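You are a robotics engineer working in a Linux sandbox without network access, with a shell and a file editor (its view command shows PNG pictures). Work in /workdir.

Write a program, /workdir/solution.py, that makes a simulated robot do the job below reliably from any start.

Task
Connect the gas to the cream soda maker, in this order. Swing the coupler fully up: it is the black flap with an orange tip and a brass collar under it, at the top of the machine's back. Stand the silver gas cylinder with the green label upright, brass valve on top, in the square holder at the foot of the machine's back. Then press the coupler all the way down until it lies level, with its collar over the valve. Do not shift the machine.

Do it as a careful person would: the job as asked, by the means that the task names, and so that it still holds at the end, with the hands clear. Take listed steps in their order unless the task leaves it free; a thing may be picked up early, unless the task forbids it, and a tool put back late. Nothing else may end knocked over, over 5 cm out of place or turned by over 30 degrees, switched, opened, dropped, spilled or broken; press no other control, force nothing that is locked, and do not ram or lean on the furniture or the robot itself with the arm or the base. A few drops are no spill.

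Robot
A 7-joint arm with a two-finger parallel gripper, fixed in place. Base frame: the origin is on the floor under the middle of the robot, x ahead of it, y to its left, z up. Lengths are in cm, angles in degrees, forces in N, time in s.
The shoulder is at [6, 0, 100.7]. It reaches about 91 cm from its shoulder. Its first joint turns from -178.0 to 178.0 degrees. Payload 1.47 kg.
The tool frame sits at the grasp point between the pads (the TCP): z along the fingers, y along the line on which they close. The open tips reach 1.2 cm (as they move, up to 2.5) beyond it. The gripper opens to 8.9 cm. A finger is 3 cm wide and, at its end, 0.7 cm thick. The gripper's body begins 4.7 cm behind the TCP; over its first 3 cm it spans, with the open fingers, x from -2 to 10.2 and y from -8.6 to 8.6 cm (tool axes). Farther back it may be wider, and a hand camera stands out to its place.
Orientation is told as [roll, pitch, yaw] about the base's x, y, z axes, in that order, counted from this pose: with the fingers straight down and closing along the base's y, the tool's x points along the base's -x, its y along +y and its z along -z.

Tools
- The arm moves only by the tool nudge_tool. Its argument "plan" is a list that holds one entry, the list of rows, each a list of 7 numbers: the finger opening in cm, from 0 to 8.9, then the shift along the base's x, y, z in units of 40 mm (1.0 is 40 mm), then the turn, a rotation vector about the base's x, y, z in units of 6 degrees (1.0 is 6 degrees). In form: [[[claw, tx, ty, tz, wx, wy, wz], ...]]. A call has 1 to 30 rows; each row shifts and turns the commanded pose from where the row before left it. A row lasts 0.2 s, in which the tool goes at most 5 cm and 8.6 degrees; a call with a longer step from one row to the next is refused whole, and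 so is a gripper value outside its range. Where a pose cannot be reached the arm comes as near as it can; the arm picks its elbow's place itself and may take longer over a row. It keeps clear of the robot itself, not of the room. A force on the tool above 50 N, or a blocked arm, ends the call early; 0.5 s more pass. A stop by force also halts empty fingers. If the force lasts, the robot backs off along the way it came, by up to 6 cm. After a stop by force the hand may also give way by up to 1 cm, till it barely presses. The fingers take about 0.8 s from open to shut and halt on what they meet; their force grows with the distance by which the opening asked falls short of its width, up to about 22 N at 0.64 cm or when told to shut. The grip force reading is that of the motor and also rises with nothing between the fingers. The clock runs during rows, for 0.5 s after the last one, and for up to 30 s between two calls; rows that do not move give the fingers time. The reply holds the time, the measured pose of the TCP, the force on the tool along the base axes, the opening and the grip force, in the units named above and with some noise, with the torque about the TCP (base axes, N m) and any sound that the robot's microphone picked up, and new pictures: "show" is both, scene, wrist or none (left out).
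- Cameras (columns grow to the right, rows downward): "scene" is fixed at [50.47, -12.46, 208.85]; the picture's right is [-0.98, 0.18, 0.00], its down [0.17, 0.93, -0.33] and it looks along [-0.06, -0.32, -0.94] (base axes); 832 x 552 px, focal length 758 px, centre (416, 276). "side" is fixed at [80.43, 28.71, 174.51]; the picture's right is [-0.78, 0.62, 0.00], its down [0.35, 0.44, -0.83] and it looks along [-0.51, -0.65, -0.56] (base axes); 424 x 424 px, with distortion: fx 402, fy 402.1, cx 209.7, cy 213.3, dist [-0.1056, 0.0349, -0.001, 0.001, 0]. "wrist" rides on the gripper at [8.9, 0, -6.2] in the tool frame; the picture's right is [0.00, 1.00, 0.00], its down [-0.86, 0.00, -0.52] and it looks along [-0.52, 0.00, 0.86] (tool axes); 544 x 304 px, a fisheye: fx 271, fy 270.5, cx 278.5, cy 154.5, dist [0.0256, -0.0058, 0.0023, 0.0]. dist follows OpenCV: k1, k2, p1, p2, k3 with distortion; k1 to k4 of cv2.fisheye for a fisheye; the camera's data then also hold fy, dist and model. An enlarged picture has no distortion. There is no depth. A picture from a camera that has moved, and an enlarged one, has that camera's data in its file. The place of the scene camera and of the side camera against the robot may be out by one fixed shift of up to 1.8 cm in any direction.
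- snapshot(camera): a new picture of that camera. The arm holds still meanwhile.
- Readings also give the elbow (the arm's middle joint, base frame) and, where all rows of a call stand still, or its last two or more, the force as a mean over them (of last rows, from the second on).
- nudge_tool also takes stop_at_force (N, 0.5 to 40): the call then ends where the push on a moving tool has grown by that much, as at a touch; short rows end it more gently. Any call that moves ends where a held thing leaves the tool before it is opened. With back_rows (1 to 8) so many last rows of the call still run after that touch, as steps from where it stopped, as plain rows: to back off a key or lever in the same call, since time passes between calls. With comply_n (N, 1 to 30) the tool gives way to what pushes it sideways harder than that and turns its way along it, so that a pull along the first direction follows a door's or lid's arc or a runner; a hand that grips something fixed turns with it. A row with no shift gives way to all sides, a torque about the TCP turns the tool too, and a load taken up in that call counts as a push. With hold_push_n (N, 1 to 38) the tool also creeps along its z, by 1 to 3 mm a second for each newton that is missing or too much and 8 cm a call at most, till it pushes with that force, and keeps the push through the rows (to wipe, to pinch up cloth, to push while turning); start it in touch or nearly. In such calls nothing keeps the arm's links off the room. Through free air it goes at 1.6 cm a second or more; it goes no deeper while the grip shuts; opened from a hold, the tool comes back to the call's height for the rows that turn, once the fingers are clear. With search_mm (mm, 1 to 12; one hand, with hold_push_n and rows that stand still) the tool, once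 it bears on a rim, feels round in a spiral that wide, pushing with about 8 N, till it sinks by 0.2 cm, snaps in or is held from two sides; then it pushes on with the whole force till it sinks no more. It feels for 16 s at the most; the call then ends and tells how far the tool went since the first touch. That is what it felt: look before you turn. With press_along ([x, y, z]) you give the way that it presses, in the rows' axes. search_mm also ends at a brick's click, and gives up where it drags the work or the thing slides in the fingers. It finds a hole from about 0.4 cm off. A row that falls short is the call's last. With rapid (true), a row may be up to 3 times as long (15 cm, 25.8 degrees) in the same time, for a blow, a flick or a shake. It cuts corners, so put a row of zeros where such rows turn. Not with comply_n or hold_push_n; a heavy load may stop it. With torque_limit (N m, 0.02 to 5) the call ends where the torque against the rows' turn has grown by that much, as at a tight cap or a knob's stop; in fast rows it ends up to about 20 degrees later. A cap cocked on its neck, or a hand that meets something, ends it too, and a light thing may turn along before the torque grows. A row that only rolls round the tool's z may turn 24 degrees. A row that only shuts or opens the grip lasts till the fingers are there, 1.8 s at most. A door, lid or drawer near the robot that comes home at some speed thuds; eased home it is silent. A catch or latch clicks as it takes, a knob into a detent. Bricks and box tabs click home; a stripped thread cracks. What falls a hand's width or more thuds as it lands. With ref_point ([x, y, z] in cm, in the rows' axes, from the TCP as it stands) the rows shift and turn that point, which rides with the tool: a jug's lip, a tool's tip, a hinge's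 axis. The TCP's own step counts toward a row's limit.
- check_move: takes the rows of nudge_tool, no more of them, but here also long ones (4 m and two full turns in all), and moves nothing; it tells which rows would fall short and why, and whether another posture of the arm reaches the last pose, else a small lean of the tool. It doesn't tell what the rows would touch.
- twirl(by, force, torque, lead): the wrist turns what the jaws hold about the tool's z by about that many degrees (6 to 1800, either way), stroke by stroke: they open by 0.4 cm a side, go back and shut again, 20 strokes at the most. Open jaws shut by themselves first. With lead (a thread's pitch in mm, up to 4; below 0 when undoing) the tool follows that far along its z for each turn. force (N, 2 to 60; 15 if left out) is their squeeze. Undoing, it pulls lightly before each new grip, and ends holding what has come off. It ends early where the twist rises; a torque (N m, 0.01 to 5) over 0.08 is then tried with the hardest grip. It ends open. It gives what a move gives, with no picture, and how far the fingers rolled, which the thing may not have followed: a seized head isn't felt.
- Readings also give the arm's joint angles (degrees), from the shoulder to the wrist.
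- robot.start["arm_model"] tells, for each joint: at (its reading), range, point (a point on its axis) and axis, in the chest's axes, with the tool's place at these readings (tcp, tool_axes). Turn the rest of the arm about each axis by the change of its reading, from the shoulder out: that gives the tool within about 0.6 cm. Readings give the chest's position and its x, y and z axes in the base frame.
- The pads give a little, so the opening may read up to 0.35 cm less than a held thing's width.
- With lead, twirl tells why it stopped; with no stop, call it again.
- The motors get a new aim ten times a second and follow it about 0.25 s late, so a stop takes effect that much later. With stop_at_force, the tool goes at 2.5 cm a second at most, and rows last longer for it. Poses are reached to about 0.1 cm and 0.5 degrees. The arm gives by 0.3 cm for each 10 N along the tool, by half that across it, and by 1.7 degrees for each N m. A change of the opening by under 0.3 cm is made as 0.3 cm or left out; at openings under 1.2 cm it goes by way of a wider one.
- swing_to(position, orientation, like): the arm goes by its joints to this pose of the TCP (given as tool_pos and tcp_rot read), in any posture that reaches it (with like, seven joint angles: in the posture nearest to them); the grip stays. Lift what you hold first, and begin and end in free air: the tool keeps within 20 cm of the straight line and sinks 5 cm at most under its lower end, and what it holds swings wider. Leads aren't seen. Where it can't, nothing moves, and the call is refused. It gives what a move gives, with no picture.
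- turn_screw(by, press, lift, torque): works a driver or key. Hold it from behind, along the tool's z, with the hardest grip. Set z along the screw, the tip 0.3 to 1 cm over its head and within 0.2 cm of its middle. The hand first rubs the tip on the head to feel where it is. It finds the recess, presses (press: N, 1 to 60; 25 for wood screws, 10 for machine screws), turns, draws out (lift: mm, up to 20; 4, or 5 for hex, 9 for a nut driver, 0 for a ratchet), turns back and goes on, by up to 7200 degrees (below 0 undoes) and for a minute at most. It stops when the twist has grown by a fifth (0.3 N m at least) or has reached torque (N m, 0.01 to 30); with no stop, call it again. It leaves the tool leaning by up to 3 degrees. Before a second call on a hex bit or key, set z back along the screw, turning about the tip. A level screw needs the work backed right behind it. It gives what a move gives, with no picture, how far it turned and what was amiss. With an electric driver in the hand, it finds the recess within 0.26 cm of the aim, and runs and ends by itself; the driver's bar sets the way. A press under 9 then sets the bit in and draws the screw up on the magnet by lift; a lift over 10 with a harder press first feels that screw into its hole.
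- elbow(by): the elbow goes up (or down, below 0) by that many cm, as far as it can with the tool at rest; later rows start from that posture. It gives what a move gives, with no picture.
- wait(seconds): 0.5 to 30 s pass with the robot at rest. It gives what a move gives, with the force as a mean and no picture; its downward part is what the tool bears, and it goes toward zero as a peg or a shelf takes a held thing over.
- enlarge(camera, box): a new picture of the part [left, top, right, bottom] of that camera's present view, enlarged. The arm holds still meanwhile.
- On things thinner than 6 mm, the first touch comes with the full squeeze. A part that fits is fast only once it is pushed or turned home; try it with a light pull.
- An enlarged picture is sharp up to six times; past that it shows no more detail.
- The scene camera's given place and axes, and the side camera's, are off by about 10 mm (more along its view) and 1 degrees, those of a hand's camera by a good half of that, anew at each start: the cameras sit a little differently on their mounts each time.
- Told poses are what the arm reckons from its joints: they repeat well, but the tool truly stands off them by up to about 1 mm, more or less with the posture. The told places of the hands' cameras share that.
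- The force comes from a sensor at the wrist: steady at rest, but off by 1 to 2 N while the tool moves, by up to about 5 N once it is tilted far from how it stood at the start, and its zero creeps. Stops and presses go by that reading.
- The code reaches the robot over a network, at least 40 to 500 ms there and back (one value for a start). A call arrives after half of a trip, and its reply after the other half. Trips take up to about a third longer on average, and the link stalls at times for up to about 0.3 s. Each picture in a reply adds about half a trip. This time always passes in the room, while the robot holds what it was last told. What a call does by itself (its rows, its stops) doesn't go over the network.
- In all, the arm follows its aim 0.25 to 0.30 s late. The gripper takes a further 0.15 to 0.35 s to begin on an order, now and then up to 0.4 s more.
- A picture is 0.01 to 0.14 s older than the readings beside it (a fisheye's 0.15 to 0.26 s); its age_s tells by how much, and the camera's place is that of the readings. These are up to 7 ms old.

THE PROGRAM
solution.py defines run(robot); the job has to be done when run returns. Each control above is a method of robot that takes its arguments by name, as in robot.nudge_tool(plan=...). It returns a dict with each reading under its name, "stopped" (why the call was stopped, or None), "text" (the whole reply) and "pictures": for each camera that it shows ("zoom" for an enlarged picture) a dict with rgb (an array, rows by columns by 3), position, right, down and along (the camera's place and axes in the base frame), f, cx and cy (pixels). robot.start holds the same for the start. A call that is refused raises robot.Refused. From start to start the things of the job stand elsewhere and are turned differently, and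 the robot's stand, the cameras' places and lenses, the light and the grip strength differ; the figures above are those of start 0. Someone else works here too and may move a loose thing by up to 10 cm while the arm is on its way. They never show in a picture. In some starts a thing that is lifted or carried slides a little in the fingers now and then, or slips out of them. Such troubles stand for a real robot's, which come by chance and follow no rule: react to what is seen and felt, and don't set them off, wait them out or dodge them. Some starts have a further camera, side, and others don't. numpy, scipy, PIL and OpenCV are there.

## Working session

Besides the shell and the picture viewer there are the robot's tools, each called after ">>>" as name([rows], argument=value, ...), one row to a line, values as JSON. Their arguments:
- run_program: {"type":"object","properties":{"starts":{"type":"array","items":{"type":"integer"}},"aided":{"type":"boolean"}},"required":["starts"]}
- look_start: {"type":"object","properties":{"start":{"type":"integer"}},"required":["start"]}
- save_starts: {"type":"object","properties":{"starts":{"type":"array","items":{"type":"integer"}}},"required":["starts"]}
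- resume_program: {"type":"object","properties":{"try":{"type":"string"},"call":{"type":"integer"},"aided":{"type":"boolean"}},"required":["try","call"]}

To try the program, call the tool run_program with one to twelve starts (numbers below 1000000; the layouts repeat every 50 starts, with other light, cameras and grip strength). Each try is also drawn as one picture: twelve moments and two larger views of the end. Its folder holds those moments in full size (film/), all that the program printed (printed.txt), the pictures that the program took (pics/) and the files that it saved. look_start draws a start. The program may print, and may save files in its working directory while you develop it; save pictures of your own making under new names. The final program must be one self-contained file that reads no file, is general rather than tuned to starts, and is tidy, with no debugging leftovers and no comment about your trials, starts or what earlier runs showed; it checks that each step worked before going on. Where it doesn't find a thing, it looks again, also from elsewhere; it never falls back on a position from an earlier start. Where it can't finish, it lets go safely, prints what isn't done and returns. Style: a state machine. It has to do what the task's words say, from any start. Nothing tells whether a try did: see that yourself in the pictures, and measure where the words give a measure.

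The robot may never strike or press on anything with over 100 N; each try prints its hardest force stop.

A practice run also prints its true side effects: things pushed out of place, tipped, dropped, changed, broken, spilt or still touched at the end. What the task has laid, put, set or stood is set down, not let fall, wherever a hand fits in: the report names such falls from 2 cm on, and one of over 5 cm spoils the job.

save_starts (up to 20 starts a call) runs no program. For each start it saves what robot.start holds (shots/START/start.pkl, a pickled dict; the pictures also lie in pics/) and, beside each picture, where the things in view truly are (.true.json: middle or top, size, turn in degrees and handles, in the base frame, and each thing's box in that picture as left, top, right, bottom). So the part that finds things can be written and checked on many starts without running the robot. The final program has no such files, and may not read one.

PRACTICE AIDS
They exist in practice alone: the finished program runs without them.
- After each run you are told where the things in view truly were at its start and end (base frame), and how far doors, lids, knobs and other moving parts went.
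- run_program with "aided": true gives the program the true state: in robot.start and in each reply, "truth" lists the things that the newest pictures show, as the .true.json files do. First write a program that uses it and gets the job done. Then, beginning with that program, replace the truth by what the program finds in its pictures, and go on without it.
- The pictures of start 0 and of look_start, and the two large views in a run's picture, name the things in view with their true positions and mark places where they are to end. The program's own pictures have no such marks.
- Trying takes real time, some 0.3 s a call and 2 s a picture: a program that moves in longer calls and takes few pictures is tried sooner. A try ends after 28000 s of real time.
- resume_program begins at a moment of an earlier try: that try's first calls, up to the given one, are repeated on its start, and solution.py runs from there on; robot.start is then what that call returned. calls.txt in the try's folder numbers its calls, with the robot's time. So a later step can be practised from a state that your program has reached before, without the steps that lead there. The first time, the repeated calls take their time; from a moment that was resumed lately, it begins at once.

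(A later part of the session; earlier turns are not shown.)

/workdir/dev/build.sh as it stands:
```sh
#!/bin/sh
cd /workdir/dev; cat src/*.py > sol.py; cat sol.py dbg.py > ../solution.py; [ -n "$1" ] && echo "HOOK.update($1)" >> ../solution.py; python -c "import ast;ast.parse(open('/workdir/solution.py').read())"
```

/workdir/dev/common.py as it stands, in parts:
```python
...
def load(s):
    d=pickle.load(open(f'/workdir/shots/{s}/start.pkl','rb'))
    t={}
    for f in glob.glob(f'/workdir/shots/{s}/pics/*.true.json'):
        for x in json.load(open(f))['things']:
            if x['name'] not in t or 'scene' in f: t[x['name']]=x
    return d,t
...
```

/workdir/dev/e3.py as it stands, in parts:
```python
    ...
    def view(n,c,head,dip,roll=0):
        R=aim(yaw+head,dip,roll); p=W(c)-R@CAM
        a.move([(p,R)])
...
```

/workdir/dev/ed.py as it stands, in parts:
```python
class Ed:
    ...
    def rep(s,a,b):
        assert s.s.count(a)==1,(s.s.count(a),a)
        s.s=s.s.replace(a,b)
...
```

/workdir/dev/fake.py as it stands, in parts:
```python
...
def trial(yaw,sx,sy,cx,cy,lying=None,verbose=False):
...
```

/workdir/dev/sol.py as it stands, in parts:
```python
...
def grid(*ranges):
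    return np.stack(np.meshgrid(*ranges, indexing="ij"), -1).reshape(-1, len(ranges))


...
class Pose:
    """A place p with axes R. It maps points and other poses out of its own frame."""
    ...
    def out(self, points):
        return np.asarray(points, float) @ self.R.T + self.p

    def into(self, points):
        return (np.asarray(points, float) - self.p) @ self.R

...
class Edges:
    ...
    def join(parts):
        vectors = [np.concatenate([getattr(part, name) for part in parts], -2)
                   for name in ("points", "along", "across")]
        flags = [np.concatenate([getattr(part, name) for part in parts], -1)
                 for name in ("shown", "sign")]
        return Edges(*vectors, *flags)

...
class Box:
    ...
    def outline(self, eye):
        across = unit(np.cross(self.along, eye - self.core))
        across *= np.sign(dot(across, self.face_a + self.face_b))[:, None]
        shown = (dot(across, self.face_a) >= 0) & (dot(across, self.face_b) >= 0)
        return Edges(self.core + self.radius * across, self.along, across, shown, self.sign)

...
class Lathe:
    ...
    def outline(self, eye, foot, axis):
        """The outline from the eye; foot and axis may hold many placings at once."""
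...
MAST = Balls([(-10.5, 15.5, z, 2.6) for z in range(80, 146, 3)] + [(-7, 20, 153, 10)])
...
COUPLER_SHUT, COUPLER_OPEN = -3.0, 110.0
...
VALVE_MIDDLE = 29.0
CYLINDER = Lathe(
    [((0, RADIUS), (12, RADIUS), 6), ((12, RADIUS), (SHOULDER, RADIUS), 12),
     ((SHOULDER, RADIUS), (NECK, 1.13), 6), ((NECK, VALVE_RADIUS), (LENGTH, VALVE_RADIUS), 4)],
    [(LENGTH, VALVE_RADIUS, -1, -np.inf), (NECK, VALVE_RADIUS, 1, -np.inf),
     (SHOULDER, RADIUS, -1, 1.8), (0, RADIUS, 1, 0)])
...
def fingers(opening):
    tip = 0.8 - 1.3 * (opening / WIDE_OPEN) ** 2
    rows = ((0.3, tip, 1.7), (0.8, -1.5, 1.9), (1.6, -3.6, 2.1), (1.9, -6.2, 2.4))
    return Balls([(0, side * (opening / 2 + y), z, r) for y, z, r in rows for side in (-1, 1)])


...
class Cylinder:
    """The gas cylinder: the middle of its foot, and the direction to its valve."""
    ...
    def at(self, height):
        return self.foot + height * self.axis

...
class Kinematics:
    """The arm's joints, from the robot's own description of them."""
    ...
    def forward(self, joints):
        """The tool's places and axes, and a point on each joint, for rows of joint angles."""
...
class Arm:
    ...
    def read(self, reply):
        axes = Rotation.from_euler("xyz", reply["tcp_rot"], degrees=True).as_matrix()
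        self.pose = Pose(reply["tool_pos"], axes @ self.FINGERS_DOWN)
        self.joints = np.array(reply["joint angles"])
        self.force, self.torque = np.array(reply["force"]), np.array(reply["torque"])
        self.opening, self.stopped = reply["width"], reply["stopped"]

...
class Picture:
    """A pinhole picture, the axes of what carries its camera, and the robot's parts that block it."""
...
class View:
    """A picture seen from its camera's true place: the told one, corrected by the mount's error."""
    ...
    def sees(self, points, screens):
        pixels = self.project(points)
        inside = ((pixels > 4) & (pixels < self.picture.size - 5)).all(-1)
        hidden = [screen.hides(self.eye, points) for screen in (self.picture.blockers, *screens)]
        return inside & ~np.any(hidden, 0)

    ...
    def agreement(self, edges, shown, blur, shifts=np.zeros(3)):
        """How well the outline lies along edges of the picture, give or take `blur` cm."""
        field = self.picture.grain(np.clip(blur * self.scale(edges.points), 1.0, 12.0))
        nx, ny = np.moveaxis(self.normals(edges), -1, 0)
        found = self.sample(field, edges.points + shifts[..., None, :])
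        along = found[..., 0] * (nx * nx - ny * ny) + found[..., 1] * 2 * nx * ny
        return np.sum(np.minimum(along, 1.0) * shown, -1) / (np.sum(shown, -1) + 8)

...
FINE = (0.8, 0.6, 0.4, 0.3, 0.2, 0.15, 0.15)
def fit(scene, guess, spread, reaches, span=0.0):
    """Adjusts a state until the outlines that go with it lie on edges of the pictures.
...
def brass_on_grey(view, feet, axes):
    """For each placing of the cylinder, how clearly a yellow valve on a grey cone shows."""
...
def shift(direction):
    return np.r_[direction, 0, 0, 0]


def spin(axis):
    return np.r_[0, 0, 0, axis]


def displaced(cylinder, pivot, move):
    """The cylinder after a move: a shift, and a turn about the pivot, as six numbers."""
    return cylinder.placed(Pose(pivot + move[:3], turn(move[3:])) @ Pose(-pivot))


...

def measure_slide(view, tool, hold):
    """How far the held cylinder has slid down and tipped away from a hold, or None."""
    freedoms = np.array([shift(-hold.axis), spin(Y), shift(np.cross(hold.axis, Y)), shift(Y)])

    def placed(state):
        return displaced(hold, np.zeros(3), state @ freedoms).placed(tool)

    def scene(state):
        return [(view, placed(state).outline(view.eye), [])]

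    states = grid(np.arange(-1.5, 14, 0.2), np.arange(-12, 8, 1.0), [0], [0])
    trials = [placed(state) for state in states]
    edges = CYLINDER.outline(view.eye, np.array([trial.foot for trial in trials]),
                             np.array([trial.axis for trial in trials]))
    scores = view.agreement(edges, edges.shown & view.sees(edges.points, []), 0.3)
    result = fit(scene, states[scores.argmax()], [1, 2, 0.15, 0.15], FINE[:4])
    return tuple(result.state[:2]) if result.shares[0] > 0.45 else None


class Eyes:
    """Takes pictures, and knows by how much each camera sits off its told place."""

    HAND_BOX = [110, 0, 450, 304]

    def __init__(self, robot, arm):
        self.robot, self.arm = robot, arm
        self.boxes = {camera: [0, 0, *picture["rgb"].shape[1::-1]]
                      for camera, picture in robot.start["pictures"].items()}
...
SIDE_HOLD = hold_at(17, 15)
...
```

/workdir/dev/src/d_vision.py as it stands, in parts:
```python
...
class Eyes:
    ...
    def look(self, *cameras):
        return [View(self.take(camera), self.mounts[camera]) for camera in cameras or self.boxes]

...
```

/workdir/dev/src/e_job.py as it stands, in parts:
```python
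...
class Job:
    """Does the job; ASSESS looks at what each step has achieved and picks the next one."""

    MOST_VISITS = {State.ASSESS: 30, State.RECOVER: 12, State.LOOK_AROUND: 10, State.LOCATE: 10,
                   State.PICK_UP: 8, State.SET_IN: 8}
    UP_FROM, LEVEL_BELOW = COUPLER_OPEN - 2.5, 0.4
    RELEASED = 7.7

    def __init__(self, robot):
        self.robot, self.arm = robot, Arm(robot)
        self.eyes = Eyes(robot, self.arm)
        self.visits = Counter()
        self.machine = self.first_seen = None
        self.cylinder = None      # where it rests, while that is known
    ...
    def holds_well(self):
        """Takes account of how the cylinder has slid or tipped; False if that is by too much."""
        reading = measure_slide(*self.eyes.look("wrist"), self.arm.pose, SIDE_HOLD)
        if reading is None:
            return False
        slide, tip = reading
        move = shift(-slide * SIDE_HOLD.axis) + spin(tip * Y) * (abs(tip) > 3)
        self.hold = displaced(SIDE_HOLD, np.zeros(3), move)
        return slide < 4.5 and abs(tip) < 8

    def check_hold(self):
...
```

```bash
cd /workdir/dev; cat > sw6.py <<'E'
import re,glob,pickle,numpy as np,sys
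sys.path.insert(0,'.')
from sol import *
np.set_printoptions(precision=1,suppress=True,linewidth=200)
rows=[]
for d in sorted(glob.glob('/workdir/runs/0[12]*')):
    try: T=open(d+'/full.txt').read(); st=pickle.load(open(d+'/log.pkl','rb'))['start']
    except Exception as e: continue
    K=Kinematics(st); prev=np.array(st['joint angles'])
    for l in T.split('\n'):
        m=re.search(r'\] \[([-\d ]+)\] gap',l)
        if not m: continue
        q=np.array(m.group(1).split(),float)
        o=re.search(r'off-like (\d+) (\[[^\]]*\])?',l)
        if o:
            like=np.array(o.group(2)[1:-1].split(),float) if o.group(2) else q
            pts=K.forward(np.array([like,q]))[2]
            rows.append(np.r_[int(o.group(1)),like,q,prev,pts[:,3,2]-pts[:,1,2]])
        prev=q
R=np.array(rows); np.save('sw6.npy',R); print(len(R))
off=R[:,0]; like=R[:,1:8]; rise=R[:,22]
print(K.limits)
for lo,hi in ((0,10),(10,20),(20,30),(30,45),(45,60),(60,180)):
    s=(abs(like[:,4])>=lo)&(abs(like[:,4])<hi)
    print('q5',lo,hi,' '.join('%2d/%3d'%((off[s&(rise>=a)&(rise<b)]>10).sum(),(s&(rise>=a)&(rise<b)).sum()) for a,b in ((-50,15),(15,20),(20,24),(24,27),(27,50))))
for lo,hi in ((0,10),(10,20),(20,30),(30,45),(45,60),(60,180)):
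    s=(abs(like[:,4])>=lo)&(abs(like[:,4])<hi)
    print('q5',lo,hi,'q6:',' '.join('%2d/%3d'%((off[s&(like[:,5]>=a)&(like[:,5]<b)]>10).sum(),(s&(like[:,5]>=a)&(like[:,5]<b)).sum()) for a,b in ((-150,-30),(-30,-5),(-5,10),(10,30),(30,60),(60,90),(90,200))))
step=np.abs(like-R[:,15:22]).max(1)
for lo,hi in ((0,15),(15,30),(30,45),(45,60),(60,90),(90,400)):
    s=(step>=lo)&(step<hi); print('step',lo,hi,(off[s]>10).sum(),s.sum())
E
python sw6.py
```

```text
574
[[-175.  175.]
 [-116.  118.]
 [-175.  175.]
 [  -3.  181.]
 [-175.  175.]
 [ -95.  178.]
 [-175.  175.]]
q5 0 10  0/  0  2/  4  7/ 15  5/ 14  0/ 20
q5 10 20  0/  1  7/  9  4/ 13  7/ 28  2/ 23
q5 20 30  0/  0  1/  2  1/ 12  1/ 12  3/ 25
q5 30 45  0/  1  2/  6  3/ 26  4/ 42  1/ 36
q5 45 60  0/  0  1/  2  0/ 10  0/ 46  0/ 38
q5 60 180  0/  0  1/  9  3/ 21  2/ 69  7/ 90
q5 0 10 q6:  0/  3  3/  7  0/  3  2/  8  4/ 11  4/ 17  1/  4
q5 10 20 q6:  0/  1  5/ 17  0/  3  4/ 11  0/ 14  9/ 14  2/ 14
q5 20 30 q6:  1/  2  2/ 13  0/  3  0/  3  2/ 10  1/ 15  0/  5
q5 30 45 q6:  0/  0  4/ 16  0/  6  0/ 12  0/ 24  5/ 27  1/ 26
q5 45 60 q6:  0/  0  0/  6  0/  4  1/  6  0/ 26  0/ 39  0/ 15
q5 60 180 q6:  0/  5  1/  5  0/  0  0/  1  0/ 32  3/ 70  9/ 76
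step 0 15 5 121
step 15 30 7 162
step 30 45 25 145
step 45 60 15 93
step 60 90 12 41
step 90 400 0 12
```

```bash
cd /workdir/dev; cat lg.py ed.py; cat > s1.py <<'E'
import glob,sys,pickle
from lg import *
import sol
from sol import *
np.set_printoptions(precision=2,suppress=True,linewidth=200)
items=[]
for d in sorted(glob.glob('/workdir/runs/01[78]*')+glob.glob('/workdir/runs/02[1-9]*')):
    try: L=pickle.load(open(d+'/log.pkl','rb'))
    except OSError: continue
    seen=set()
    for i,x in enumerate(L['pics']):
        c=[t for t in x['truth'] or [] if t['name']=='spare gas cylinder']
        if x['camera']=='wrist' and x['state'] in('carry','set_in','recover') and x['opening']<6.3 and c:
            key=tuple(np.round(x['p']))
            if key in seen: continue
            seen.add(key)
            items.append((d.split('/')[-1],i,x,c[0]))
pickle.dump(items,open('slide_items.pkl','wb')); print(len(items)); print(items[0][3])
E
python s1.py
```

```text
from common import *
from sol import *
from t1 import draw
np.set_printoptions(precision=2,suppress=True,linewidth=200)
def getlog(run):
    L=pickle.load(open(f'/workdir/runs/{run}/log.pkl','rb')); K=Kinematics(L['start'])
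    for x in L['pics']:
        x['data']['rgb']=cv2.imdecode(x['data']['rgb'],1); pose=x['pose']=Pose(x['p'],x['R'])
        bl=fingers(x['opening']).placed(pose)+MAST
        if x['camera']!='wrist':
            bl=bl+HAND.placed(pose)+Balls(np.insert(link_centres(K.forward(x['joints'][None])[2])[0],3,LINK_RADIUS,1))
        x['pic']=Picture(x['camera'],x['data'],pose.R if x['camera']=='wrist' else np.eye(3),bl)
    return L['pics']
class Ed:
    def __init__(s,p): s.p='/workdir/dev/'+p; s.s=open(s.p).read()
    def __enter__(s): return s.rep
    def rep(s,a,b):
        assert s.s.count(a)==1,(s.s.count(a),a)
        s.s=s.s.replace(a,b)
    def __exit__(s,t,*a):
        if t is None: open(s.p,'w').write(s.s)
58
{'name': 'spare gas cylinder', 'centre': [47.5, -22.8, 119.7], 'size': [6.0, 6.0, 30.0], 'yaw': 148.0, 'tilt': 0, 'foot_top_z': [104.7, 134.7]}
```

```bash
cd /workdir/dev; cat > s2.py <<'E'
import pickle,sys,time
from lg import *
items=pickle.load(open('slide_items.pkl','rb'))
def variant(view, tool, hold, depths, prior, tips):
    freedoms = np.array([shift(-hold.axis), spin(Y), shift(np.cross(hold.axis, Y)), shift(Y)])
    def placed(state): return displaced(hold, np.zeros(3), state @ freedoms).placed(tool)
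    def scene(state): return [(view, placed(state).outline(view.eye), [])]
    states = grid(np.arange(-1.5, 14, 0.2), tips, depths, [0])
    trials = [placed(state) for state in states]
    edges = CYLINDER.outline(view.eye, np.array([trial.foot for trial in trials]), np.array([trial.axis for trial in trials]))
    scores = view.agreement(edges, edges.shown & view.sees(edges.points, []), 0.3)
    r = fit(scene, states[scores.argmax()], prior, FINE[:4])
    return np.r_[r.state, r.shares]
for name,i,x,c in items:
    x['data']['rgb']=cv2.imdecode(x['data']['rgb'],1); pose=Pose(x['p'],x['R'])
    v=View(Picture('wrist',x['data'],pose.R,fingers(x['opening']).placed(pose)+MAST),x['mounts']['wrist'])
    ctr=pose.into(c['centre']); true=-(ctr-SIDE_HOLD.at(15))@SIDE_HOLD.axis; dep=(ctr-SIDE_HOLD.at(15))@np.cross(SIDE_HOLD.axis,Y)
    if true>15: continue
    a=variant(v,pose,SIDE_HOLD,[0],[1,2,.15,.15],np.arange(-12,8,1.0))
    b=variant(v,pose,SIDE_HOLD,[-.6,-.3,0,.3,.6],[1,1.5,.3,.15],np.arange(-9,7,1.5))
    print(name,i,'true %.1f dep %.1f tilt %d w %.1f'%(true,dep,c['tilt'],x['opening']),a,b)
E
OMP_NUM_THREADS=1 python s2.py
```

```text
017_start1 23 true 0.6 dep 0.2 tilt 0 w 5.9 [0.23 0.26 0.03 0.22 0.8 ] [0.23 0.25 0.04 0.21 0.8 ]
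017_start1 26 true 1.0 dep 0.0 tilt 1 w 5.9 [ 0.59  1.36 -0.13  0.16  0.72] [ 0.58  1.41 -0.14  0.16  0.72]
017_start1 27 true 7.1 dep 0.6 tilt 0 w 6.0 [ 6.89 -1.82  0.2   0.24  0.52] [ 7.13 -2.48  0.48  0.1   0.56]
017_start13 23 true 0.0 dep -0.0 tilt 0 w 5.9 [-0.3  -0.11 -0.1   0.04  0.88] [-0.29 -0.19 -0.1   0.04  0.88]
017_start13 26 true 0.0 dep 0.0 tilt 0 w 5.9 [-0.26 -0.18 -0.03  0.02  0.83] [-0.25 -0.09 -0.03  0.01  0.8 ]
017_start3 23 true -0.0 dep 0.1 tilt 0 w 5.9 [-0.27 -0.11  0.05  0.    0.84] [-0.27 -0.13  0.07  0.01  0.86]
017_start3 26 true 0.4 dep 0.2 tilt 0 w 5.9 [-0.09 -0.47  0.09  0.05  0.88] [-0.1  -0.47  0.1   0.05  0.88]
018_start0 23 true 0.0 dep -0.0 tilt 0 w 6.0 [-0.22  0.14 -0.07 -0.05  0.64] [-0.22  0.13 -0.07 -0.05  0.63]
018_start0 25 true 0.0 dep 0.0 tilt 0 w 6.0 [-0.88  0.13 -0.09 -0.07  0.74] [-1.5   0.05 -0.1  -0.07  0.69]
018_start0 26 true 0.1 dep -0.0 tilt 0 w 6.0 [-0.2   0.15 -0.08 -0.02  0.79] [-0.19  0.17 -0.09 -0.02  0.79]
018_start16 23 true 0.1 dep 0.2 tilt 0 w 5.9 [-0.19 -0.11  0.05  0.09  0.8 ] [-1.23  5.67  0.34  0.05  0.46]
018_start16 25 true 0.0 dep 0.1 tilt 0 w 5.9 [-0.17  0.33 -0.01  0.13  0.81] [-0.53  6.29  0.3   0.07  0.58]
018_start16 26 true 0.0 dep 0.1 tilt 0 w 5.9 [-0.23  0.02 -0.01  0.1   0.86] [-0.77  6.38  0.31  0.08  0.62]
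018_start19 23 true 0.2 dep 0.0 tilt 0 w 6.0 [ 0.45  2.08 -0.09 -0.03  0.64] [ 0.41  1.48 -0.09 -0.01  0.67]
018_start19 25 true 0.1 dep -0.0 tilt 0 w 6.0 [-0.08  0.44 -0.08  0.13  0.83] [-0.08  0.53 -0.07  0.13  0.83]
018_start19 26 true 0.2 dep 0.1 tilt 0 w 6.0 [-0.11  0.19 -0.08  0.1   0.87] [-0.09  0.46 -0.07  0.1   0.85]
018_start2 23 true -0.1 dep -0.2 tilt 0 w 6.0 [-0.11  0.49 -0.    0.16  0.85] [-0.1   6.55  0.33  0.08  0.6 ]
018_start2 25 true -0.2 dep -0.3 tilt 0 w 6.0 [-0.16 -0.07  0.02  0.16  0.86] [-0.16  6.23  0.38  0.08  0.56]
018_start2 26 true 0.2 dep -0.3 tilt 0 w 5.9 [ 0.23  0.07 -0.06  0.15  0.82] [0.41 6.88 0.32 0.15 0.72]
018_start20 23 true 3.8 dep -0.2 tilt 0 w 5.9 [ 3.78  0.13 -0.03 -0.01  0.75] [ 3.78  0.07 -0.04 -0.01  0.74]
018_start20 25 true 3.7 dep -0.1 tilt 0 w 5.9 [3.68 0.21 0.02 0.07 0.75] [ 3.68  0.03 -0.01  0.07  0.74]
018_start20 26 true 3.8 dep -0.2 tilt 0 w 5.9 [ 3.74  0.08 -0.06  0.05  0.85] [ 3.74  0.04 -0.07  0.05  0.87]
018_start4 23 true -0.0 dep 0.1 tilt 0 w 5.9 [-0.32 -1.52  0.06  0.06  0.79] [-0.28  0.3   0.18  0.05  0.76]
018_start4 25 true 0.0 dep 0.1 tilt 0 w 5.9 [-0.34 -2.41  0.02  0.03  0.62] [-0.23  0.23  0.2   0.04  0.76]
018_start4 26 true -0.1 dep 0.1 tilt 0 w 5.9 [-0.32 -1.65  0.07  0.01  0.79] [-0.29  0.06  0.2   0.01  0.76]
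018_start5 23 true -0.2 dep -0.2 tilt 0 w 6.0 [-0.13  1.94  0.1   0.01  0.69] [-0.16  3.26  0.25  0.02  0.68]
018_start5 25 true -0.1 dep -0.1 tilt 0 w 6.0 [-0.11  0.82  0.04  0.05  0.67] [-0.15  3.34  0.25  0.05  0.72]
018_start5 26 true -0.2 dep -0.1 tilt 0 w 6.0 [-0.09  0.27  0.03  0.06  0.75] [-0.09  0.47  0.06  0.04  0.74]
018_start6 27 true -0.2 dep 0.1 tilt 0 w 5.9 [-0.39 -0.24  0.11 -0.2   0.87] [-0.39 -0.09  0.12 -0.2   0.87]
018_start6 29 true -0.2 dep 0.0 tilt 0 w 5.9 [-0.29  0.06  0.15 -0.18  0.85] [-0.3  -0.2   0.16 -0.18  0.89]
018_start6 30 true -0.0 dep 0.1 tilt 0 w 5.9 [-0.29 -0.5   0.14 -0.15  0.87] [-0.29 -0.24  0.16 -0.15  0.87]
018_start7 23 true 2.4 dep -0.2 tilt 1 w 6.0 [ 2.35  1.52 -0.05 -0.    0.79] [ 2.36  1.18 -0.09 -0.    0.81]
018_start7 25 true 2.5 dep -0.2 tilt 1 w 6.0 [ 2.36  1.55 -0.08  0.    0.81] [ 2.35  1.48 -0.1   0.    0.8 ]
018_start7 26 true 3.1 dep -0.4 tilt 0 w 5.9 [ 2.94  1.78 -0.1   0.01  0.76] [ 2.94  1.   -0.21  0.    0.73]
018_start8 23 true -0.2 dep -0.1 tilt 0 w 6.0 [-0.15  1.01  0.01  0.02  0.68] [-0.15  0.95  0.01  0.02  0.68]
018_start8 25 true -0.1 dep -0.1 tilt 0 w 6.0 [-0.06  1.22  0.06  0.06  0.7 ] [-0.06  1.13  0.06  0.06  0.75]
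018_start8 26 true -0.1 dep -0.0 tilt 0 w 6.0 [-0.16 -0.02  0.06  0.07  0.9 ] [-0.05  0.66  0.05  0.07  0.77]
021_start11 61 true -0.0 dep -0.0 tilt 0 w 5.9 [-0.16 -0.17  0.08 -0.15  0.78] [-0.14  0.29  0.11 -0.15  0.82]
021_start11 63 true 0.0 dep 0.0 tilt 0 w 5.9 [-0.13 -0.41  0.1  -0.15  0.84] [-0.13 -0.17  0.12 -0.15  0.84]
021_start11 64 true 0.0 dep 0.0 tilt 0 w 5.9 [-0.15 -0.46  0.1  -0.15  0.87] [-0.15 -0.25  0.12 -0.15  0.87]
021_start12 39 true 0.1 dep -0.0 tilt 0 w 5.9 [-0.3  -0.08 -0.03 -0.09  0.78] [-0.3  -0.08 -0.03 -0.09  0.78]
021_start12 41 true 0.1 dep -0.0 tilt 0 w 5.9 [-0.24 -0.15 -0.02 -0.08  0.87] [-0.24 -0.05 -0.02 -0.08  0.85]
021_start12 42 true 0.1 dep 0.0 tilt 0 w 5.9 [-0.24 -0.25 -0.01 -0.08  0.87] [-0.23 -0.17 -0.01 -0.08  0.87]
021_start15 42 true -0.1 dep 0.1 tilt 0 w 5.9 [-0.01  0.02 -0.05  0.09  0.7 ] [-0.01  0.17 -0.05  0.11  0.69]
021_start15 44 true -0.1 dep 0.0 tilt 0 w 5.9 [-0.03 -0.05 -0.09  0.04  0.69] [-0.04  0.12 -0.1   0.03  0.72]
021_start15 45 true 0.0 dep -0.0 tilt 0 w 5.9 [-0.03 -0.18 -0.06  0.09  0.68] [-0.04 -0.01 -0.06  0.06  0.68]
022_start14 22 true 3.7 dep -0.1 tilt 0 w 5.9 [ 3.69  0.56 -0.03 -0.05  0.7 ] [ 3.69  0.24 -0.06 -0.05  0.67]
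022_start21 23 true 12.7 dep 0.3 tilt 5 w 2.2 [ 9.39  4.37 -0.01 -0.02  0.39] [ 9.79  1.33 -0.25  0.03  0.37]
022_start21 24 true 12.6 dep 0.7 tilt 10 w 2.4 [ 9.67  4.62 -0.01  0.04  0.5 ] [ 9.32  1.46 -0.62  0.07  0.52]
022_start21 30 true -0.0 dep -0.4 tilt 0 w 5.9 [-0.91  7.06  0.04  0.03  0.25] [-0.06  6.82  0.17  0.12  0.63]
022_start21 61 true -0.0 dep -0.3 tilt 0 w 5.9 [-0.12  1.52 -0.22  0.14  0.65] [-0.01  4.42 -0.07  0.17  0.65]
022_start22 26 true 3.0 dep 0.1 tilt 0 w 5.9 [2.68 1.74 0.03 0.   0.6 ] [2.79 3.85 0.59 0.   0.69]
022_start24 22 true 3.4 dep 0.2 tilt 0 w 5.9 [2.98 0.41 0.05 0.06 0.75] [2.98 0.39 0.06 0.06 0.75]
022_start24 31 true 0.3 dep 0.3 tilt 0 w 5.9 [-0.12 -1.18  0.09  0.09  0.74] [-0.09 -0.31  0.17  0.08  0.78]
022_start24 33 true 0.3 dep 0.3 tilt 0 w 5.9 [-0.13 -0.63  0.1   0.06  0.88] [-0.12 -0.18  0.14  0.06  0.87]
022_start24 34 true 7.9 dep 0.3 tilt 0 w 5.9 [ 7.64 -1.48  0.    0.07  0.62] [ 7.72 -7.24 -0.95  0.1   0.51]
022_start24 41 true 2.2 dep 0.2 tilt 0 w 5.9 [ 1.83 -0.16 -0.   -0.    0.81] [ 1.83 -0.21 -0.01 -0.    0.83]
022_start24 47 true 0.4 dep 0.3 tilt 0 w 6.0 [-0.15 -1.26  0.16  0.09  0.87] [-0.14 -0.7   0.2   0.08  0.88]
```

```bash
cd /workdir/dev; sed -i 's/^    a=variant.*/    a=variant(v,pose,SIDE_HOLD,[-.6,-.4,-.2,0,.2,.4,.6],[1,.7,.3,.15],[0])/; s/^    b=variant.*/    b=variant(v,pose,SIDE_HOLD,[-.6,-.4,-.2,0,.2,.4,.6],[1,.01,.3,.15],[0])/' s2.py; OMP_NUM_THREADS=1 python s2.py | awk '{print}' | cut -c5-140
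```

```text
start1 23 true 0.6 dep 0.2 tilt 0 w 5.9 [0.23 0.34 0.05 0.21 0.8 ] [0.25 0.   0.04 0.21 0.77]
start1 26 true 1.0 dep 0.0 tilt 1 w 5.9 [ 0.55  0.65 -0.16  0.16  0.72] [ 0.57  0.   -0.2   0.15  0.77]
start1 27 true 7.1 dep 0.6 tilt 0 w 6.0 [ 6.79 -0.09  0.44  0.21  0.73] [ 6.79 -0.    0.46  0.22  0.74]
start13 23 true 0.0 dep -0.0 tilt 0 w 5.9 [-0.29 -0.14 -0.1   0.04  0.88] [-0.28 -0.   -0.1   0.04  0.88]
start13 26 true 0.0 dep 0.0 tilt 0 w 5.9 [-0.25 -0.06 -0.03  0.01  0.8 ] [-0.25 -0.   -0.03  0.01  0.8 ]
start3 23 true -0.0 dep 0.1 tilt 0 w 5.9 [-0.27 -0.1   0.08  0.01  0.84] [-0.27 -0.    0.08  0.01  0.84]
start3 26 true 0.4 dep 0.2 tilt 0 w 5.9 [-0.09 -0.23  0.11  0.05  0.88] [-0.08 -0.    0.12  0.05  0.88]
start0 23 true 0.0 dep -0.0 tilt 0 w 6.0 [-0.22  0.08 -0.08 -0.05  0.66] [-0.23  0.   -0.08 -0.05  0.68]
start0 25 true 0.0 dep 0.0 tilt 0 w 6.0 [-1.5   0.03 -0.1  -0.07  0.69] [-1.5  -0.   -0.1  -0.07  0.75]
start0 26 true 0.1 dep -0.0 tilt 0 w 6.0 [-0.21  0.07 -0.08 -0.03  0.82] [-0.21  0.   -0.08 -0.03  0.82]
start16 23 true 0.1 dep 0.2 tilt 0 w 5.9 [-0.18  0.15  0.07  0.09  0.81] [-0.19  0.    0.06  0.09  0.81]
start16 25 true 0.0 dep 0.1 tilt 0 w 5.9 [-0.18  0.16 -0.02  0.13  0.81] [-0.18  0.   -0.03  0.13  0.79]
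start16 26 true 0.0 dep 0.1 tilt 0 w 5.9 [-0.23  0.02 -0.01  0.1   0.81] [-0.23  0.   -0.01  0.1   0.81]
start19 23 true 0.2 dep 0.0 tilt 0 w 6.0 [ 0.2   0.1   0.2  -0.01  0.71] [ 0.2   0.    0.19 -0.01  0.7 ]
start19 25 true 0.1 dep -0.0 tilt 0 w 6.0 [-0.1   0.25 -0.09  0.12  0.8 ] [-0.12  0.   -0.1   0.13  0.8 ]
start19 26 true 0.2 dep 0.1 tilt 0 w 6.0 [-0.12  0.05 -0.09  0.1   0.89] [-0.12  0.   -0.09  0.1   0.89]
start2 23 true -0.1 dep -0.2 tilt 0 w 6.0 [-0.12  0.33 -0.01  0.16  0.85] [-0.14  0.   -0.03  0.16  0.84]
start2 25 true -0.2 dep -0.3 tilt 0 w 6.0 [-0.15  0.25  0.04  0.16  0.82] [-0.16  0.    0.03  0.16  0.84]
start2 26 true 0.2 dep -0.3 tilt 0 w 5.9 [ 0.23  0.07 -0.07  0.15  0.82] [ 0.23  0.   -0.07  0.15  0.82]
start20 23 true 3.8 dep -0.2 tilt 0 w 5.9 [ 3.78  0.07 -0.04 -0.01  0.78] [ 3.78  0.   -0.05 -0.02  0.75]
start20 25 true 3.7 dep -0.1 tilt 0 w 5.9 [3.68 0.19 0.01 0.07 0.75] [ 3.68  0.   -0.01  0.07  0.75]
start20 26 true 3.8 dep -0.2 tilt 0 w 5.9 [ 3.75  0.02 -0.07  0.05  0.87] [ 3.75  0.   -0.07  0.05  0.87]
start4 23 true -0.0 dep 0.1 tilt 0 w 5.9 [-0.28  0.13  0.18  0.06  0.71] [-0.28  0.    0.17  0.06  0.71]
start4 25 true 0.0 dep 0.1 tilt 0 w 5.9 [-0.23  0.13  0.2   0.04  0.76] [-0.23  0.    0.19  0.04  0.74]
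start4 26 true -0.1 dep 0.1 tilt 0 w 5.9 [-0.29  0.04  0.2   0.01  0.76] [-0.29  0.    0.2   0.01  0.76]
start5 23 true -0.2 dep -0.2 tilt 0 w 6.0 [-0.26  0.11  0.06  0.01  0.67] [-0.26  0.    0.05  0.02  0.71]
start5 25 true -0.1 dep -0.1 tilt 0 w 6.0 [-0.23  0.03  0.05  0.04  0.85] [-0.23  0.    0.05  0.04  0.85]
start5 26 true -0.2 dep -0.1 tilt 0 w 6.0 [-0.26 -0.03  0.08  0.03  0.87] [-0.26 -0.    0.08  0.03  0.87]
start6 27 true -0.2 dep 0.1 tilt 0 w 5.9 [-0.39 -0.06  0.13 -0.2   0.87] [-0.39 -0.    0.13 -0.2   0.87]
start6 29 true -0.2 dep 0.0 tilt 0 w 5.9 [-0.29 -0.06  0.16 -0.18  0.89] [-0.29 -0.    0.17 -0.18  0.89]
start6 30 true -0.0 dep 0.1 tilt 0 w 5.9 [-0.29 -0.17  0.17 -0.15  0.87] [-0.28 -0.    0.17 -0.15  0.87]
start7 23 true 2.4 dep -0.2 tilt 1 w 6.0 [ 2.38  0.63 -0.15 -0.01  0.81] [ 2.39  0.   -0.2  -0.02  0.81]
start7 25 true 2.5 dep -0.2 tilt 1 w 6.0 [ 2.39  0.5  -0.19 -0.    0.81] [ 2.41  0.   -0.23 -0.    0.79]
start7 26 true 3.1 dep -0.4 tilt 0 w 5.9 [ 2.98  0.51 -0.26 -0.01  0.84] [ 2.99  0.   -0.31 -0.01  0.87]
start8 23 true -0.2 dep -0.1 tilt 0 w 6.0 [-0.13  0.66 -0.01  0.01  0.75] [-0.11  0.   -0.01  0.01  0.66]
start8 25 true -0.1 dep -0.1 tilt 0 w 6.0 [-0.05  0.74  0.03  0.05  0.79] [-0.02  0.    0.02  0.04  0.59]
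start8 26 true -0.1 dep -0.0 tilt 0 w 6.0 [-0.16  0.    0.07  0.07  0.9 ] [-0.16  0.    0.07  0.07  0.9 ]
start11 61 true -0.0 dep -0.0 tilt 0 w 5.9 [-0.16 -0.02  0.1  -0.14  0.77] [-0.16 -0.    0.1  -0.14  0.76]
start11 63 true 0.0 dep 0.0 tilt 0 w 5.9 [-0.12 -0.12  0.12 -0.15  0.85] [-0.12 -0.    0.13 -0.15  0.85]
start11 64 true 0.0 dep 0.0 tilt 0 w 5.9 [-0.15 -0.18  0.12 -0.15  0.87] [-0.15 -0.    0.13 -0.15  0.87]
start12 39 true 0.1 dep -0.0 tilt 0 w 5.9 [-0.3  -0.05 -0.03 -0.09  0.78] [-0.3  -0.   -0.03 -0.09  0.81]
start12 41 true 0.1 dep -0.0 tilt 0 w 5.9 [-0.24 -0.05 -0.02 -0.08  0.87] [-0.24 -0.   -0.01 -0.08  0.85]
start12 42 true 0.1 dep 0.0 tilt 0 w 5.9 [-0.23 -0.13 -0.01 -0.08  0.87] [-0.22 -0.   -0.01 -0.07  0.87]
start15 42 true -0.1 dep 0.1 tilt 0 w 5.9 [-0.01  0.1  -0.04  0.12  0.66] [-0.01  0.   -0.04  0.1   0.68]
start15 44 true -0.1 dep 0.0 tilt 0 w 5.9 [-0.03  0.04 -0.1   0.04  0.71] [-0.03  0.   -0.1   0.04  0.69]
start15 45 true 0.0 dep -0.0 tilt 0 w 5.9 [-0.04 -0.02 -0.06  0.06  0.68] [-0.04 -0.   -0.06  0.07  0.67]
start14 22 true 3.7 dep -0.1 tilt 0 w 5.9 [ 3.69  0.39 -0.04 -0.05  0.69] [ 3.69  0.   -0.08 -0.05  0.65]
start21 23 true 12.7 dep 0.3 tilt 5 w 2.2 [ 9.63  0.03 -0.65  0.01  0.3 ] [ 9.76 -0.   -0.57  0.03  0.26]
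start21 24 true 12.6 dep 0.7 tilt 10 w 2.4 [ 9.45  0.16 -0.77  0.02  0.35] [ 9.53  0.   -0.78  0.02  0.35]
start21 30 true -0.0 dep -0.4 tilt 0 w 5.9 [-0.14 -0.06 -0.41  0.13  0.77] [-0.14 -0.   -0.4   0.13  0.74]
start21 61 true -0.0 dep -0.3 tilt 0 w 5.9 [-0.18 -0.1  -0.31  0.16  0.78] [-0.17 -0.   -0.31  0.16  0.81]
start22 26 true 3.0 dep 0.1 tilt 0 w 5.9 [ 2.92  0.11 -0.01  0.    0.66] [ 2.85  0.   -0.05  0.01  0.58]
start24 22 true 3.4 dep 0.2 tilt 0 w 5.9 [3.   0.23 0.07 0.05 0.76] [3.01 0.   0.06 0.05 0.73]
start24 31 true 0.3 dep 0.3 tilt 0 w 5.9 [ 0.03 -0.1   0.17  0.04  0.67] [ 0.04 -0.    0.17  0.04  0.67]
start24 33 true 0.3 dep 0.3 tilt 0 w 5.9 [-0.13 -0.14  0.14  0.06  0.87] [-0.12 -0.    0.14  0.06  0.87]
start24 34 true 7.9 dep 0.3 tilt 0 w 5.9 [ 4.67 -0.45  0.18  0.07  0.44] [ 4.55 -0.    0.18  0.06  0.44]
start24 41 true 2.2 dep 0.2 tilt 0 w 5.9 [1.82 0.09 0.02 0.   0.81] [1.83 0.   0.02 0.   0.81]
start24 47 true 0.4 dep 0.3 tilt 0 w 6.0 [-0.1  -0.31  0.22  0.09  0.86] [-0.09 -0.    0.23  0.08  0.83]
```

```bash
cd /workdir/dev; cat > s3.py <<'E'
import pickle
from lg import *
items=pickle.load(open('slide_items.pkl','rb'))
ims=[]
for name,i,x,c in items:
    if (name,i) in (('018_start0',25),('022_start24',34),('018_start19',23),('018_start20',25)):
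        ims.append(cv2.resize(cv2.imdecode(x['data']['rgb'],1),None,fx=.6,fy=.6)[...,::-1]); print(x['data']['f'],ims[-1].shape)
cv2.imwrite('a.png',np.vstack([np.hstack(ims[:2]),np.hstack(ims[2:])]))
E
python s3.py
```

```text
333.0 (326, 326, 3)
333.0 (326, 326, 3)
333.0 (326, 326, 3)
333.0 (326, 326, 3)
```

View /workdir/dev/a.png

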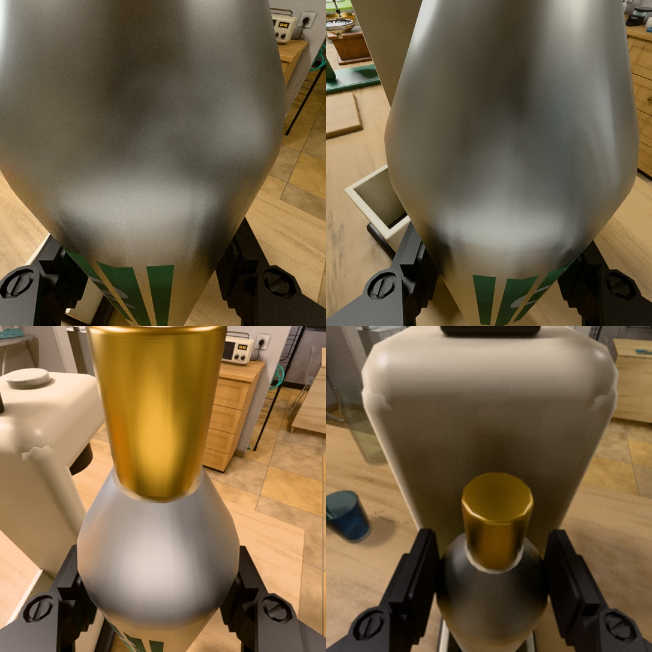

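```bash
cd /workdir/dev; python - <<'E'
from ed import Ed
with Ed('src/d_vision.py') as rep:
    s=open('src/d_vision.py').read()
    old=s[s.index('def measure_slide'):s.index('class Eyes')]
    rep(old,'''def measure_slide(view, tool, hold):
    """How far the held cylinder has slid down from a hold, or None if it does not show there."""
    freedoms = np.array([-hold.axis, np.cross(hold.axis, Y), Y])
    axis = tool.R @ hold.axis

    def foot(state):
        return tool.out(hold.foot + state @ freedoms)

    def scene(state):
        return [(view, CYLINDER.outline(view.eye, foot(state), axis), [])]

    states = grid(np.arange(-0.4, 10, 0.2), np.linspace(-0.6, 0.6, 7), (-0.15, 0, 0.15))
    feet, edges = foot(states), scene(states)[0][1]
    scores = view.agreement(edges, edges.shown & view.sees(edges.points, []), 0.3)
    valve_shows = view.sees(feet + VALVE_MIDDLE * axis, [])
    scores += 0.3 * brass_on_grey(view, feet, axis[None]) * valve_shows
    result = fit(scene, states[scores.argmax()], [0.5, 0.3, 0.15], FINE[:4])
    return result.state[0] if result.shares[0] > 0.45 else None


''')
E
sh build.sh; cat > s2.py <<'E'
import pickle,sys,time
from lg import *
import sol
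items=pickle.load(open('slide_items.pkl','rb'))
_f=sol.fit; last=[]
def f(*a,**k): r=_f(*a,**k); last[:]=[r]; return r
sol.fit=f
for name,i,x,c in items:
    x['data']['rgb']=cv2.imdecode(x['data']['rgb'],1); pose=Pose(x['p'],x['R'])
    v=View(Picture('wrist',x['data'],pose.R,fingers(x['opening']).placed(pose)+MAST),x['mounts']['wrist'])
    ctr=pose.into(c['centre']); true=-(ctr-SIDE_HOLD.at(15))@SIDE_HOLD.axis
    t=time.process_time(); r=measure_slide(v,pose,SIDE_HOLD); t=time.process_time()-t
    if r is None or abs(r-true)>0.45 or last[0].shares[0]<.66: print(name,i,'true %.1f'%true,r,last[0].state,last[0].shares,'%.2f'%t)
E
OMP_NUM_THREADS=1 python s2.py
```

```text
017_start1 23 true 0.6 1.9188482386202022 [1.92 0.03 0.22] [0.54] 0.15
017_start1 26 true 1.0 1.3116512092271846 [ 1.31 -0.17  0.16] [0.56] 0.10
017_start3 26 true 0.4 -0.07840527591404678 [-0.08  0.11  0.05] [0.88] 0.09
018_start5 23 true -0.2 None [2.61 0.53 0.3 ] [0.3] 0.10
018_start5 25 true -0.1 None [2.39 0.36 0.25] [0.3] 0.10
018_start5 26 true -0.2 2.1905287948604824 [2.19 0.09 0.03] [0.49] 0.10
018_start8 23 true -0.2 -0.11102273450120706 [-0.11 -0.    0.03] [0.59] 0.10
018_start8 25 true -0.1 -0.01785676029647108 [-0.02  0.02  0.04] [0.59] 0.10
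018_start8 26 true -0.1 -0.006097093013042638 [-0.01  0.05  0.07] [0.64] 0.10
021_start15 42 true -0.1 2.1879538160168415 [ 2.19 -0.04  0.16] [0.5] 0.10
021_start15 44 true -0.1 2.3875818352616083 [ 2.39 -0.09  0.07] [0.52] 0.10
021_start15 45 true 0.0 2.188103355714832 [ 2.19 -0.06  0.11] [0.5] 0.10
022_start14 22 true 3.7 3.6929151335960713 [ 3.69 -0.07 -0.05] [0.63] 0.10
022_start21 23 true 12.7 None [ 9.5  -0.32  0.09] [0.3] 0.10
022_start21 24 true 12.6 None [ 9.52 -0.28 -0.03] [0.3] 0.10
022_start22 26 true 3.0 None [3.22 0.12 0.04] [0.44] 0.10
022_start24 41 true 2.2 3.10098612526306 [3.1  0.01 0.02] [0.56] 0.10
```

```bash
cd /workdir/dev; python - <<'E'
from ed import Ed
with Ed('src/d_vision.py') as rep:
    s=open('src/d_vision.py').read()
    old=s[s.index('def measure_slide'):s.index('class Eyes')]
    rep(old,'''def measure_slide(view, tool, hold):
    """How far the held cylinder has slid down from a hold, or None if it does not show there."""
    freedoms = np.array([-hold.axis, np.cross(hold.axis, Y), Y])

    def outline(state):
        return CYLINDER.outline(view.eye, tool.out(hold.foot + state @ freedoms), tool.R @ hold.axis)

    results = []
    for slides in np.split(np.arange(-0.4, 9.5, 0.2), 5):
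        states = grid(slides, np.linspace(-0.6, 0.6, 7), (-0.15, 0, 0.15))
        edges = outline(states)
        scores = view.agreement(edges, edges.shown & view.sees(edges.points, []), 0.2)
        results.append(fit(lambda state: [(view, outline(state), [])],
                           states[scores.argmax()], [0.5, 0.3, 0.15], FINE[1:5]))
    best = max(results, key=lambda result: result.shares[0])
    return best.state[0] if best.shares[0] > 0.45 else None


''')
E
sh build.sh; sed -i 's/last\[:\]=\[r\]; return r/last.append(r); return r/; s/    t=time.process_time(); r=/    last.clear(); t=time.process_time(); r=/; s/^    if r is None.*/    sh=sorted([(round(a.shares[0],2),round(a.state[0],1)) for a in last])[::-1]; sh=[(float(a),float(b)) for a,b in sh]\n    if r is None or abs(r-true)>0.45 or sh[0][0]<.62 or any(sh[0][0]-a<.1 and abs(b-r)>1 for a,b in sh): print(name,i,"true %.1f"%true,sh,"%.2f"%t)/' s2.py; OMP_NUM_THREADS=1 python s2.py
```

```text
017_start1 27 true 7.1 [(0.58, 6.8), (0.49, 4.1), (0.49, 1.4), (0.47, 6.8), (0.46, 2.5)] 0.25
017_start3 26 true 0.4 [(0.84, -0.1), (0.56, 1.8), (0.45, 4.8), (0.4, 7.3), (0.4, 7.0)] 0.25
018_start5 23 true -0.2 [(0.56, -0.1), (0.43, 3.2), (0.33, 8.6), (0.28, 7.4), (0.27, 5.4)] 0.25
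018_start8 23 true -0.2 [(0.59, -0.1), (0.41, 3.2), (0.38, 9.3), (0.32, 4.6), (0.29, 7.0)] 0.24
018_start8 25 true -0.1 [(0.5, -0.0), (0.47, 3.3), (0.47, 3.3), (0.38, 9.6), (0.36, 6.8)] 0.25
021_start15 42 true -0.1 [(0.58, -0.0), (0.46, 3.3), (0.39, 3.8), (0.38, 9.4), (0.32, 7.4)] 0.25
022_start14 22 true 3.7 [(0.6, 3.7), (0.59, 3.7), (0.46, -0.0), (0.29, 6.3), (0.22, 7.1)] 0.25
022_start21 23 true 12.7 [(0.5, 9.3), (0.34, 7.6), (0.32, 0.9), (0.29, 3.1), (0.26, 4.3)] 0.24
022_start21 24 true 12.6 [(0.42, 9.4), (0.33, 1.5), (0.31, 7.3), (0.26, 3.8), (0.21, 3.7)] 0.25
022_start22 26 true 3.0 [(0.52, 3.3), (0.49, 3.2), (0.4, 0.0), (0.39, 8.3), (0.34, 5.3)] 0.25
022_start24 34 true 7.9 [(0.56, 7.5), (0.54, 7.5), (0.46, 0.6), (0.38, 2.9), (0.28, 4.5)] 0.26
022_start24 47 true 0.4 [(0.83, -0.1), (0.53, 1.2), (0.42, 3.6), (0.34, 9.0), (0.3, 7.4)] 0.26
```

```bash
cd /workdir/dev; cat > s4.py <<'E'
import pickle,sys,time
from lg import *
items=pickle.load(open('slide_items.pkl','rb'))
def variant(view, tool, hold, reaches, tip, blur, mix):
    freedoms = np.array([shift(-hold.axis), shift(np.cross(hold.axis, Y)), shift(Y), spin(Y)])
    def outline(state): return displaced(hold, np.zeros(3), state @ freedoms).placed(tool).outline(view.eye)
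    out=[]
    for slides in np.split(np.arange(-0.4, 9.5, 0.2), 5):
        states = grid(slides, np.linspace(-0.6, 0.6, 7), (-0.15, 0, 0.15),[0])
        edges = CYLINDER.outline(view.eye, tool.out(hold.foot + states @ freedoms[:,:3]), tool.R @ hold.axis)
        scores = view.agreement(edges, edges.shown & view.sees(edges.points, []), blur)
        r=fit(lambda s: [(view, outline(s), [])], states[scores.argmax()], [0.5, 0.3, 0.15,tip], reaches)
        e=outline(r.state); sh=e.shown & view.sees(e.points, [])
        out.append((r.state[0],r.shares[0],view.agreement(e,sh,0.1)))
    return np.array(out)
V=[]
for name,i,x,c in items:
    x['data']['rgb']=cv2.imdecode(x['data']['rgb'],1); pose=Pose(x['p'],x['R'])
    v=View(Picture('wrist',x['data'],pose.R,fingers(x['opening']).placed(pose)+MAST),x['mounts']['wrist'])
    ctr=pose.into(c['centre']); true=-(ctr-SIDE_HOLD.at(15))@SIDE_HOLD.axis
    if true<10: V.append((v,pose,true))
for reaches,tip,blur in ((FINE[:4],.7,.3),(FINE[:4],.01,.3),(FINE[1:5],.7,.2),(FINE[:4],1.5,.3),((.6,.4,.3,.3),1,.2)):
    m=[];b=[];m2=[];m3=[]
    for v,pose,true in V:
        o=variant(v,pose,SIDE_HOLD,reaches,tip,blur,0); ok=abs(o[:,0]-true)<.8
        mar=lambda s: s[ok].max(initial=0)-s[~ok].max(initial=0)
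        m.append(mar(o[:,1])); b.append(o[ok,1].max(initial=0)); m2.append(mar(o[:,2])); m3.append(mar(o[:,1]+o[:,2])/2)
    print(reaches,tip,blur,'margin',np.sort(m)[:5],'share',np.sort(b)[:4],'agree',np.sort(m2)[:4],'both',np.sort(m3)[:4])
E
OMP_NUM_THREADS=1 python s4.py
```

```text
(0.8, 0.6, 0.4, 0.3) 0.7 0.3 margin [0.07 0.1  0.12 0.13 0.13] share [0.53 0.58 0.58 0.66] agree [-0.    0.12  0.14  0.16] both [0.11 0.12 0.14 0.15]
(0.8, 0.6, 0.4, 0.3) 0.01 0.3 margin [0.06 0.06 0.1  0.12 0.14] share [0.53 0.58 0.59 0.59] agree [0.05 0.13 0.14 0.15] both [0.09 0.1  0.14 0.17]
(0.6, 0.4, 0.3, 0.2) 0.7 0.2 margin [-0.08  0.06  0.07  0.08  0.1 ] share [0.5  0.51 0.51 0.57] agree [0.01 0.01 0.14 0.21] both [0.06 0.09 0.1  0.15]
(0.8, 0.6, 0.4, 0.3) 1.5 0.3 margin [0.07 0.13 0.15 0.16 0.18] share [0.63 0.65 0.65 0.67] agree [0.01 0.12 0.16 0.17] both [0.11 0.12 0.13 0.16]
(0.6, 0.4, 0.3, 0.3) 1 0.2 margin [-0.01  0.07  0.09  0.12  0.14] share [0.49 0.6  0.66 0.68] agree [0.02 0.03 0.15 0.16] both [0.01 0.11 0.15 0.16]
```

```bash
cd /workdir/dev; python - <<'E'
from ed import Ed
with Ed('src/d_vision.py') as rep:
    s=open('src/d_vision.py').read()
    old=s[s.index('def measure_slide'):s.index('class Eyes')]
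    rep(old,'''def measure_slide(view, tool, hold):
    """How far the held cylinder has slid down from a hold, or None if it does not show there."""
    freedoms = np.array([shift(-hold.axis), shift(np.cross(hold.axis, Y)), shift(Y), spin(Y)])

    def scene(state):
        cylinder = displaced(hold, np.zeros(3), state @ freedoms).placed(tool)
        return [(view, cylinder.outline(view.eye), [])]

    results = []
    for slides in np.split(np.arange(-0.4, 9.5, 0.2), 5):
        states = grid(slides, np.linspace(-0.6, 0.6, 7), (-0.15, 0, 0.15), [0])
        feet = tool.out(hold.foot + states @ freedoms[:, :3])
        edges = CYLINDER.outline(view.eye, feet, tool.R @ hold.axis)
        scores = view.agreement(edges, edges.shown & view.sees(edges.points, []), 0.3)
        results.append(fit(scene, states[scores.argmax()], [0.5, 0.3, 0.15, 1.5], FINE[:4]))
    best = max(results, key=lambda result: result.shares[0])
    return best.state[0] if best.shares[0] > 0.45 else None


''')
with Ed('src/e_job.py') as rep:
    rep('''        """Takes account of how the cylinder has slid or tipped; False if that is by too much."""
        reading = measure_slide(*self.eyes.look("wrist"), self.arm.pose, SIDE_HOLD)
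        if reading is None:
            return False
        slide, tip = reading
        move = shift(-slide * SIDE_HOLD.axis) + spin(tip * Y) * (abs(tip) > 3)
        self.hold = displaced(SIDE_HOLD, np.zeros(3), move)
        return slide < 4.5 and abs(tip) < 8
''','''        """Takes account of how far the cylinder has slid in the fingers; False if it is too far."""
        slide = measure_slide(*self.eyes.look("wrist"), self.arm.pose, SIDE_HOLD)
        if slide is None:
            return False
        self.hold = Cylinder(SIDE_HOLD.at(-slide), SIDE_HOLD.axis)
        return slide < 4.5
''')
    rep('UP_FROM, LEVEL_BELOW = COUPLER_OPEN - 2.5, 0.4','UP_FROM, LEVEL_BELOW = COUPLER_OPEN - 2.5, 1.5')
E
grep -n 'holds_well\|put_down' src/e_job.py
```

```text
245:        self.put_down()
385:    def holds_well(self):
394:        if not self.holds_well():
527:    def put_down(self):
540:            self.holds_well()
541:            self.put_down()
```

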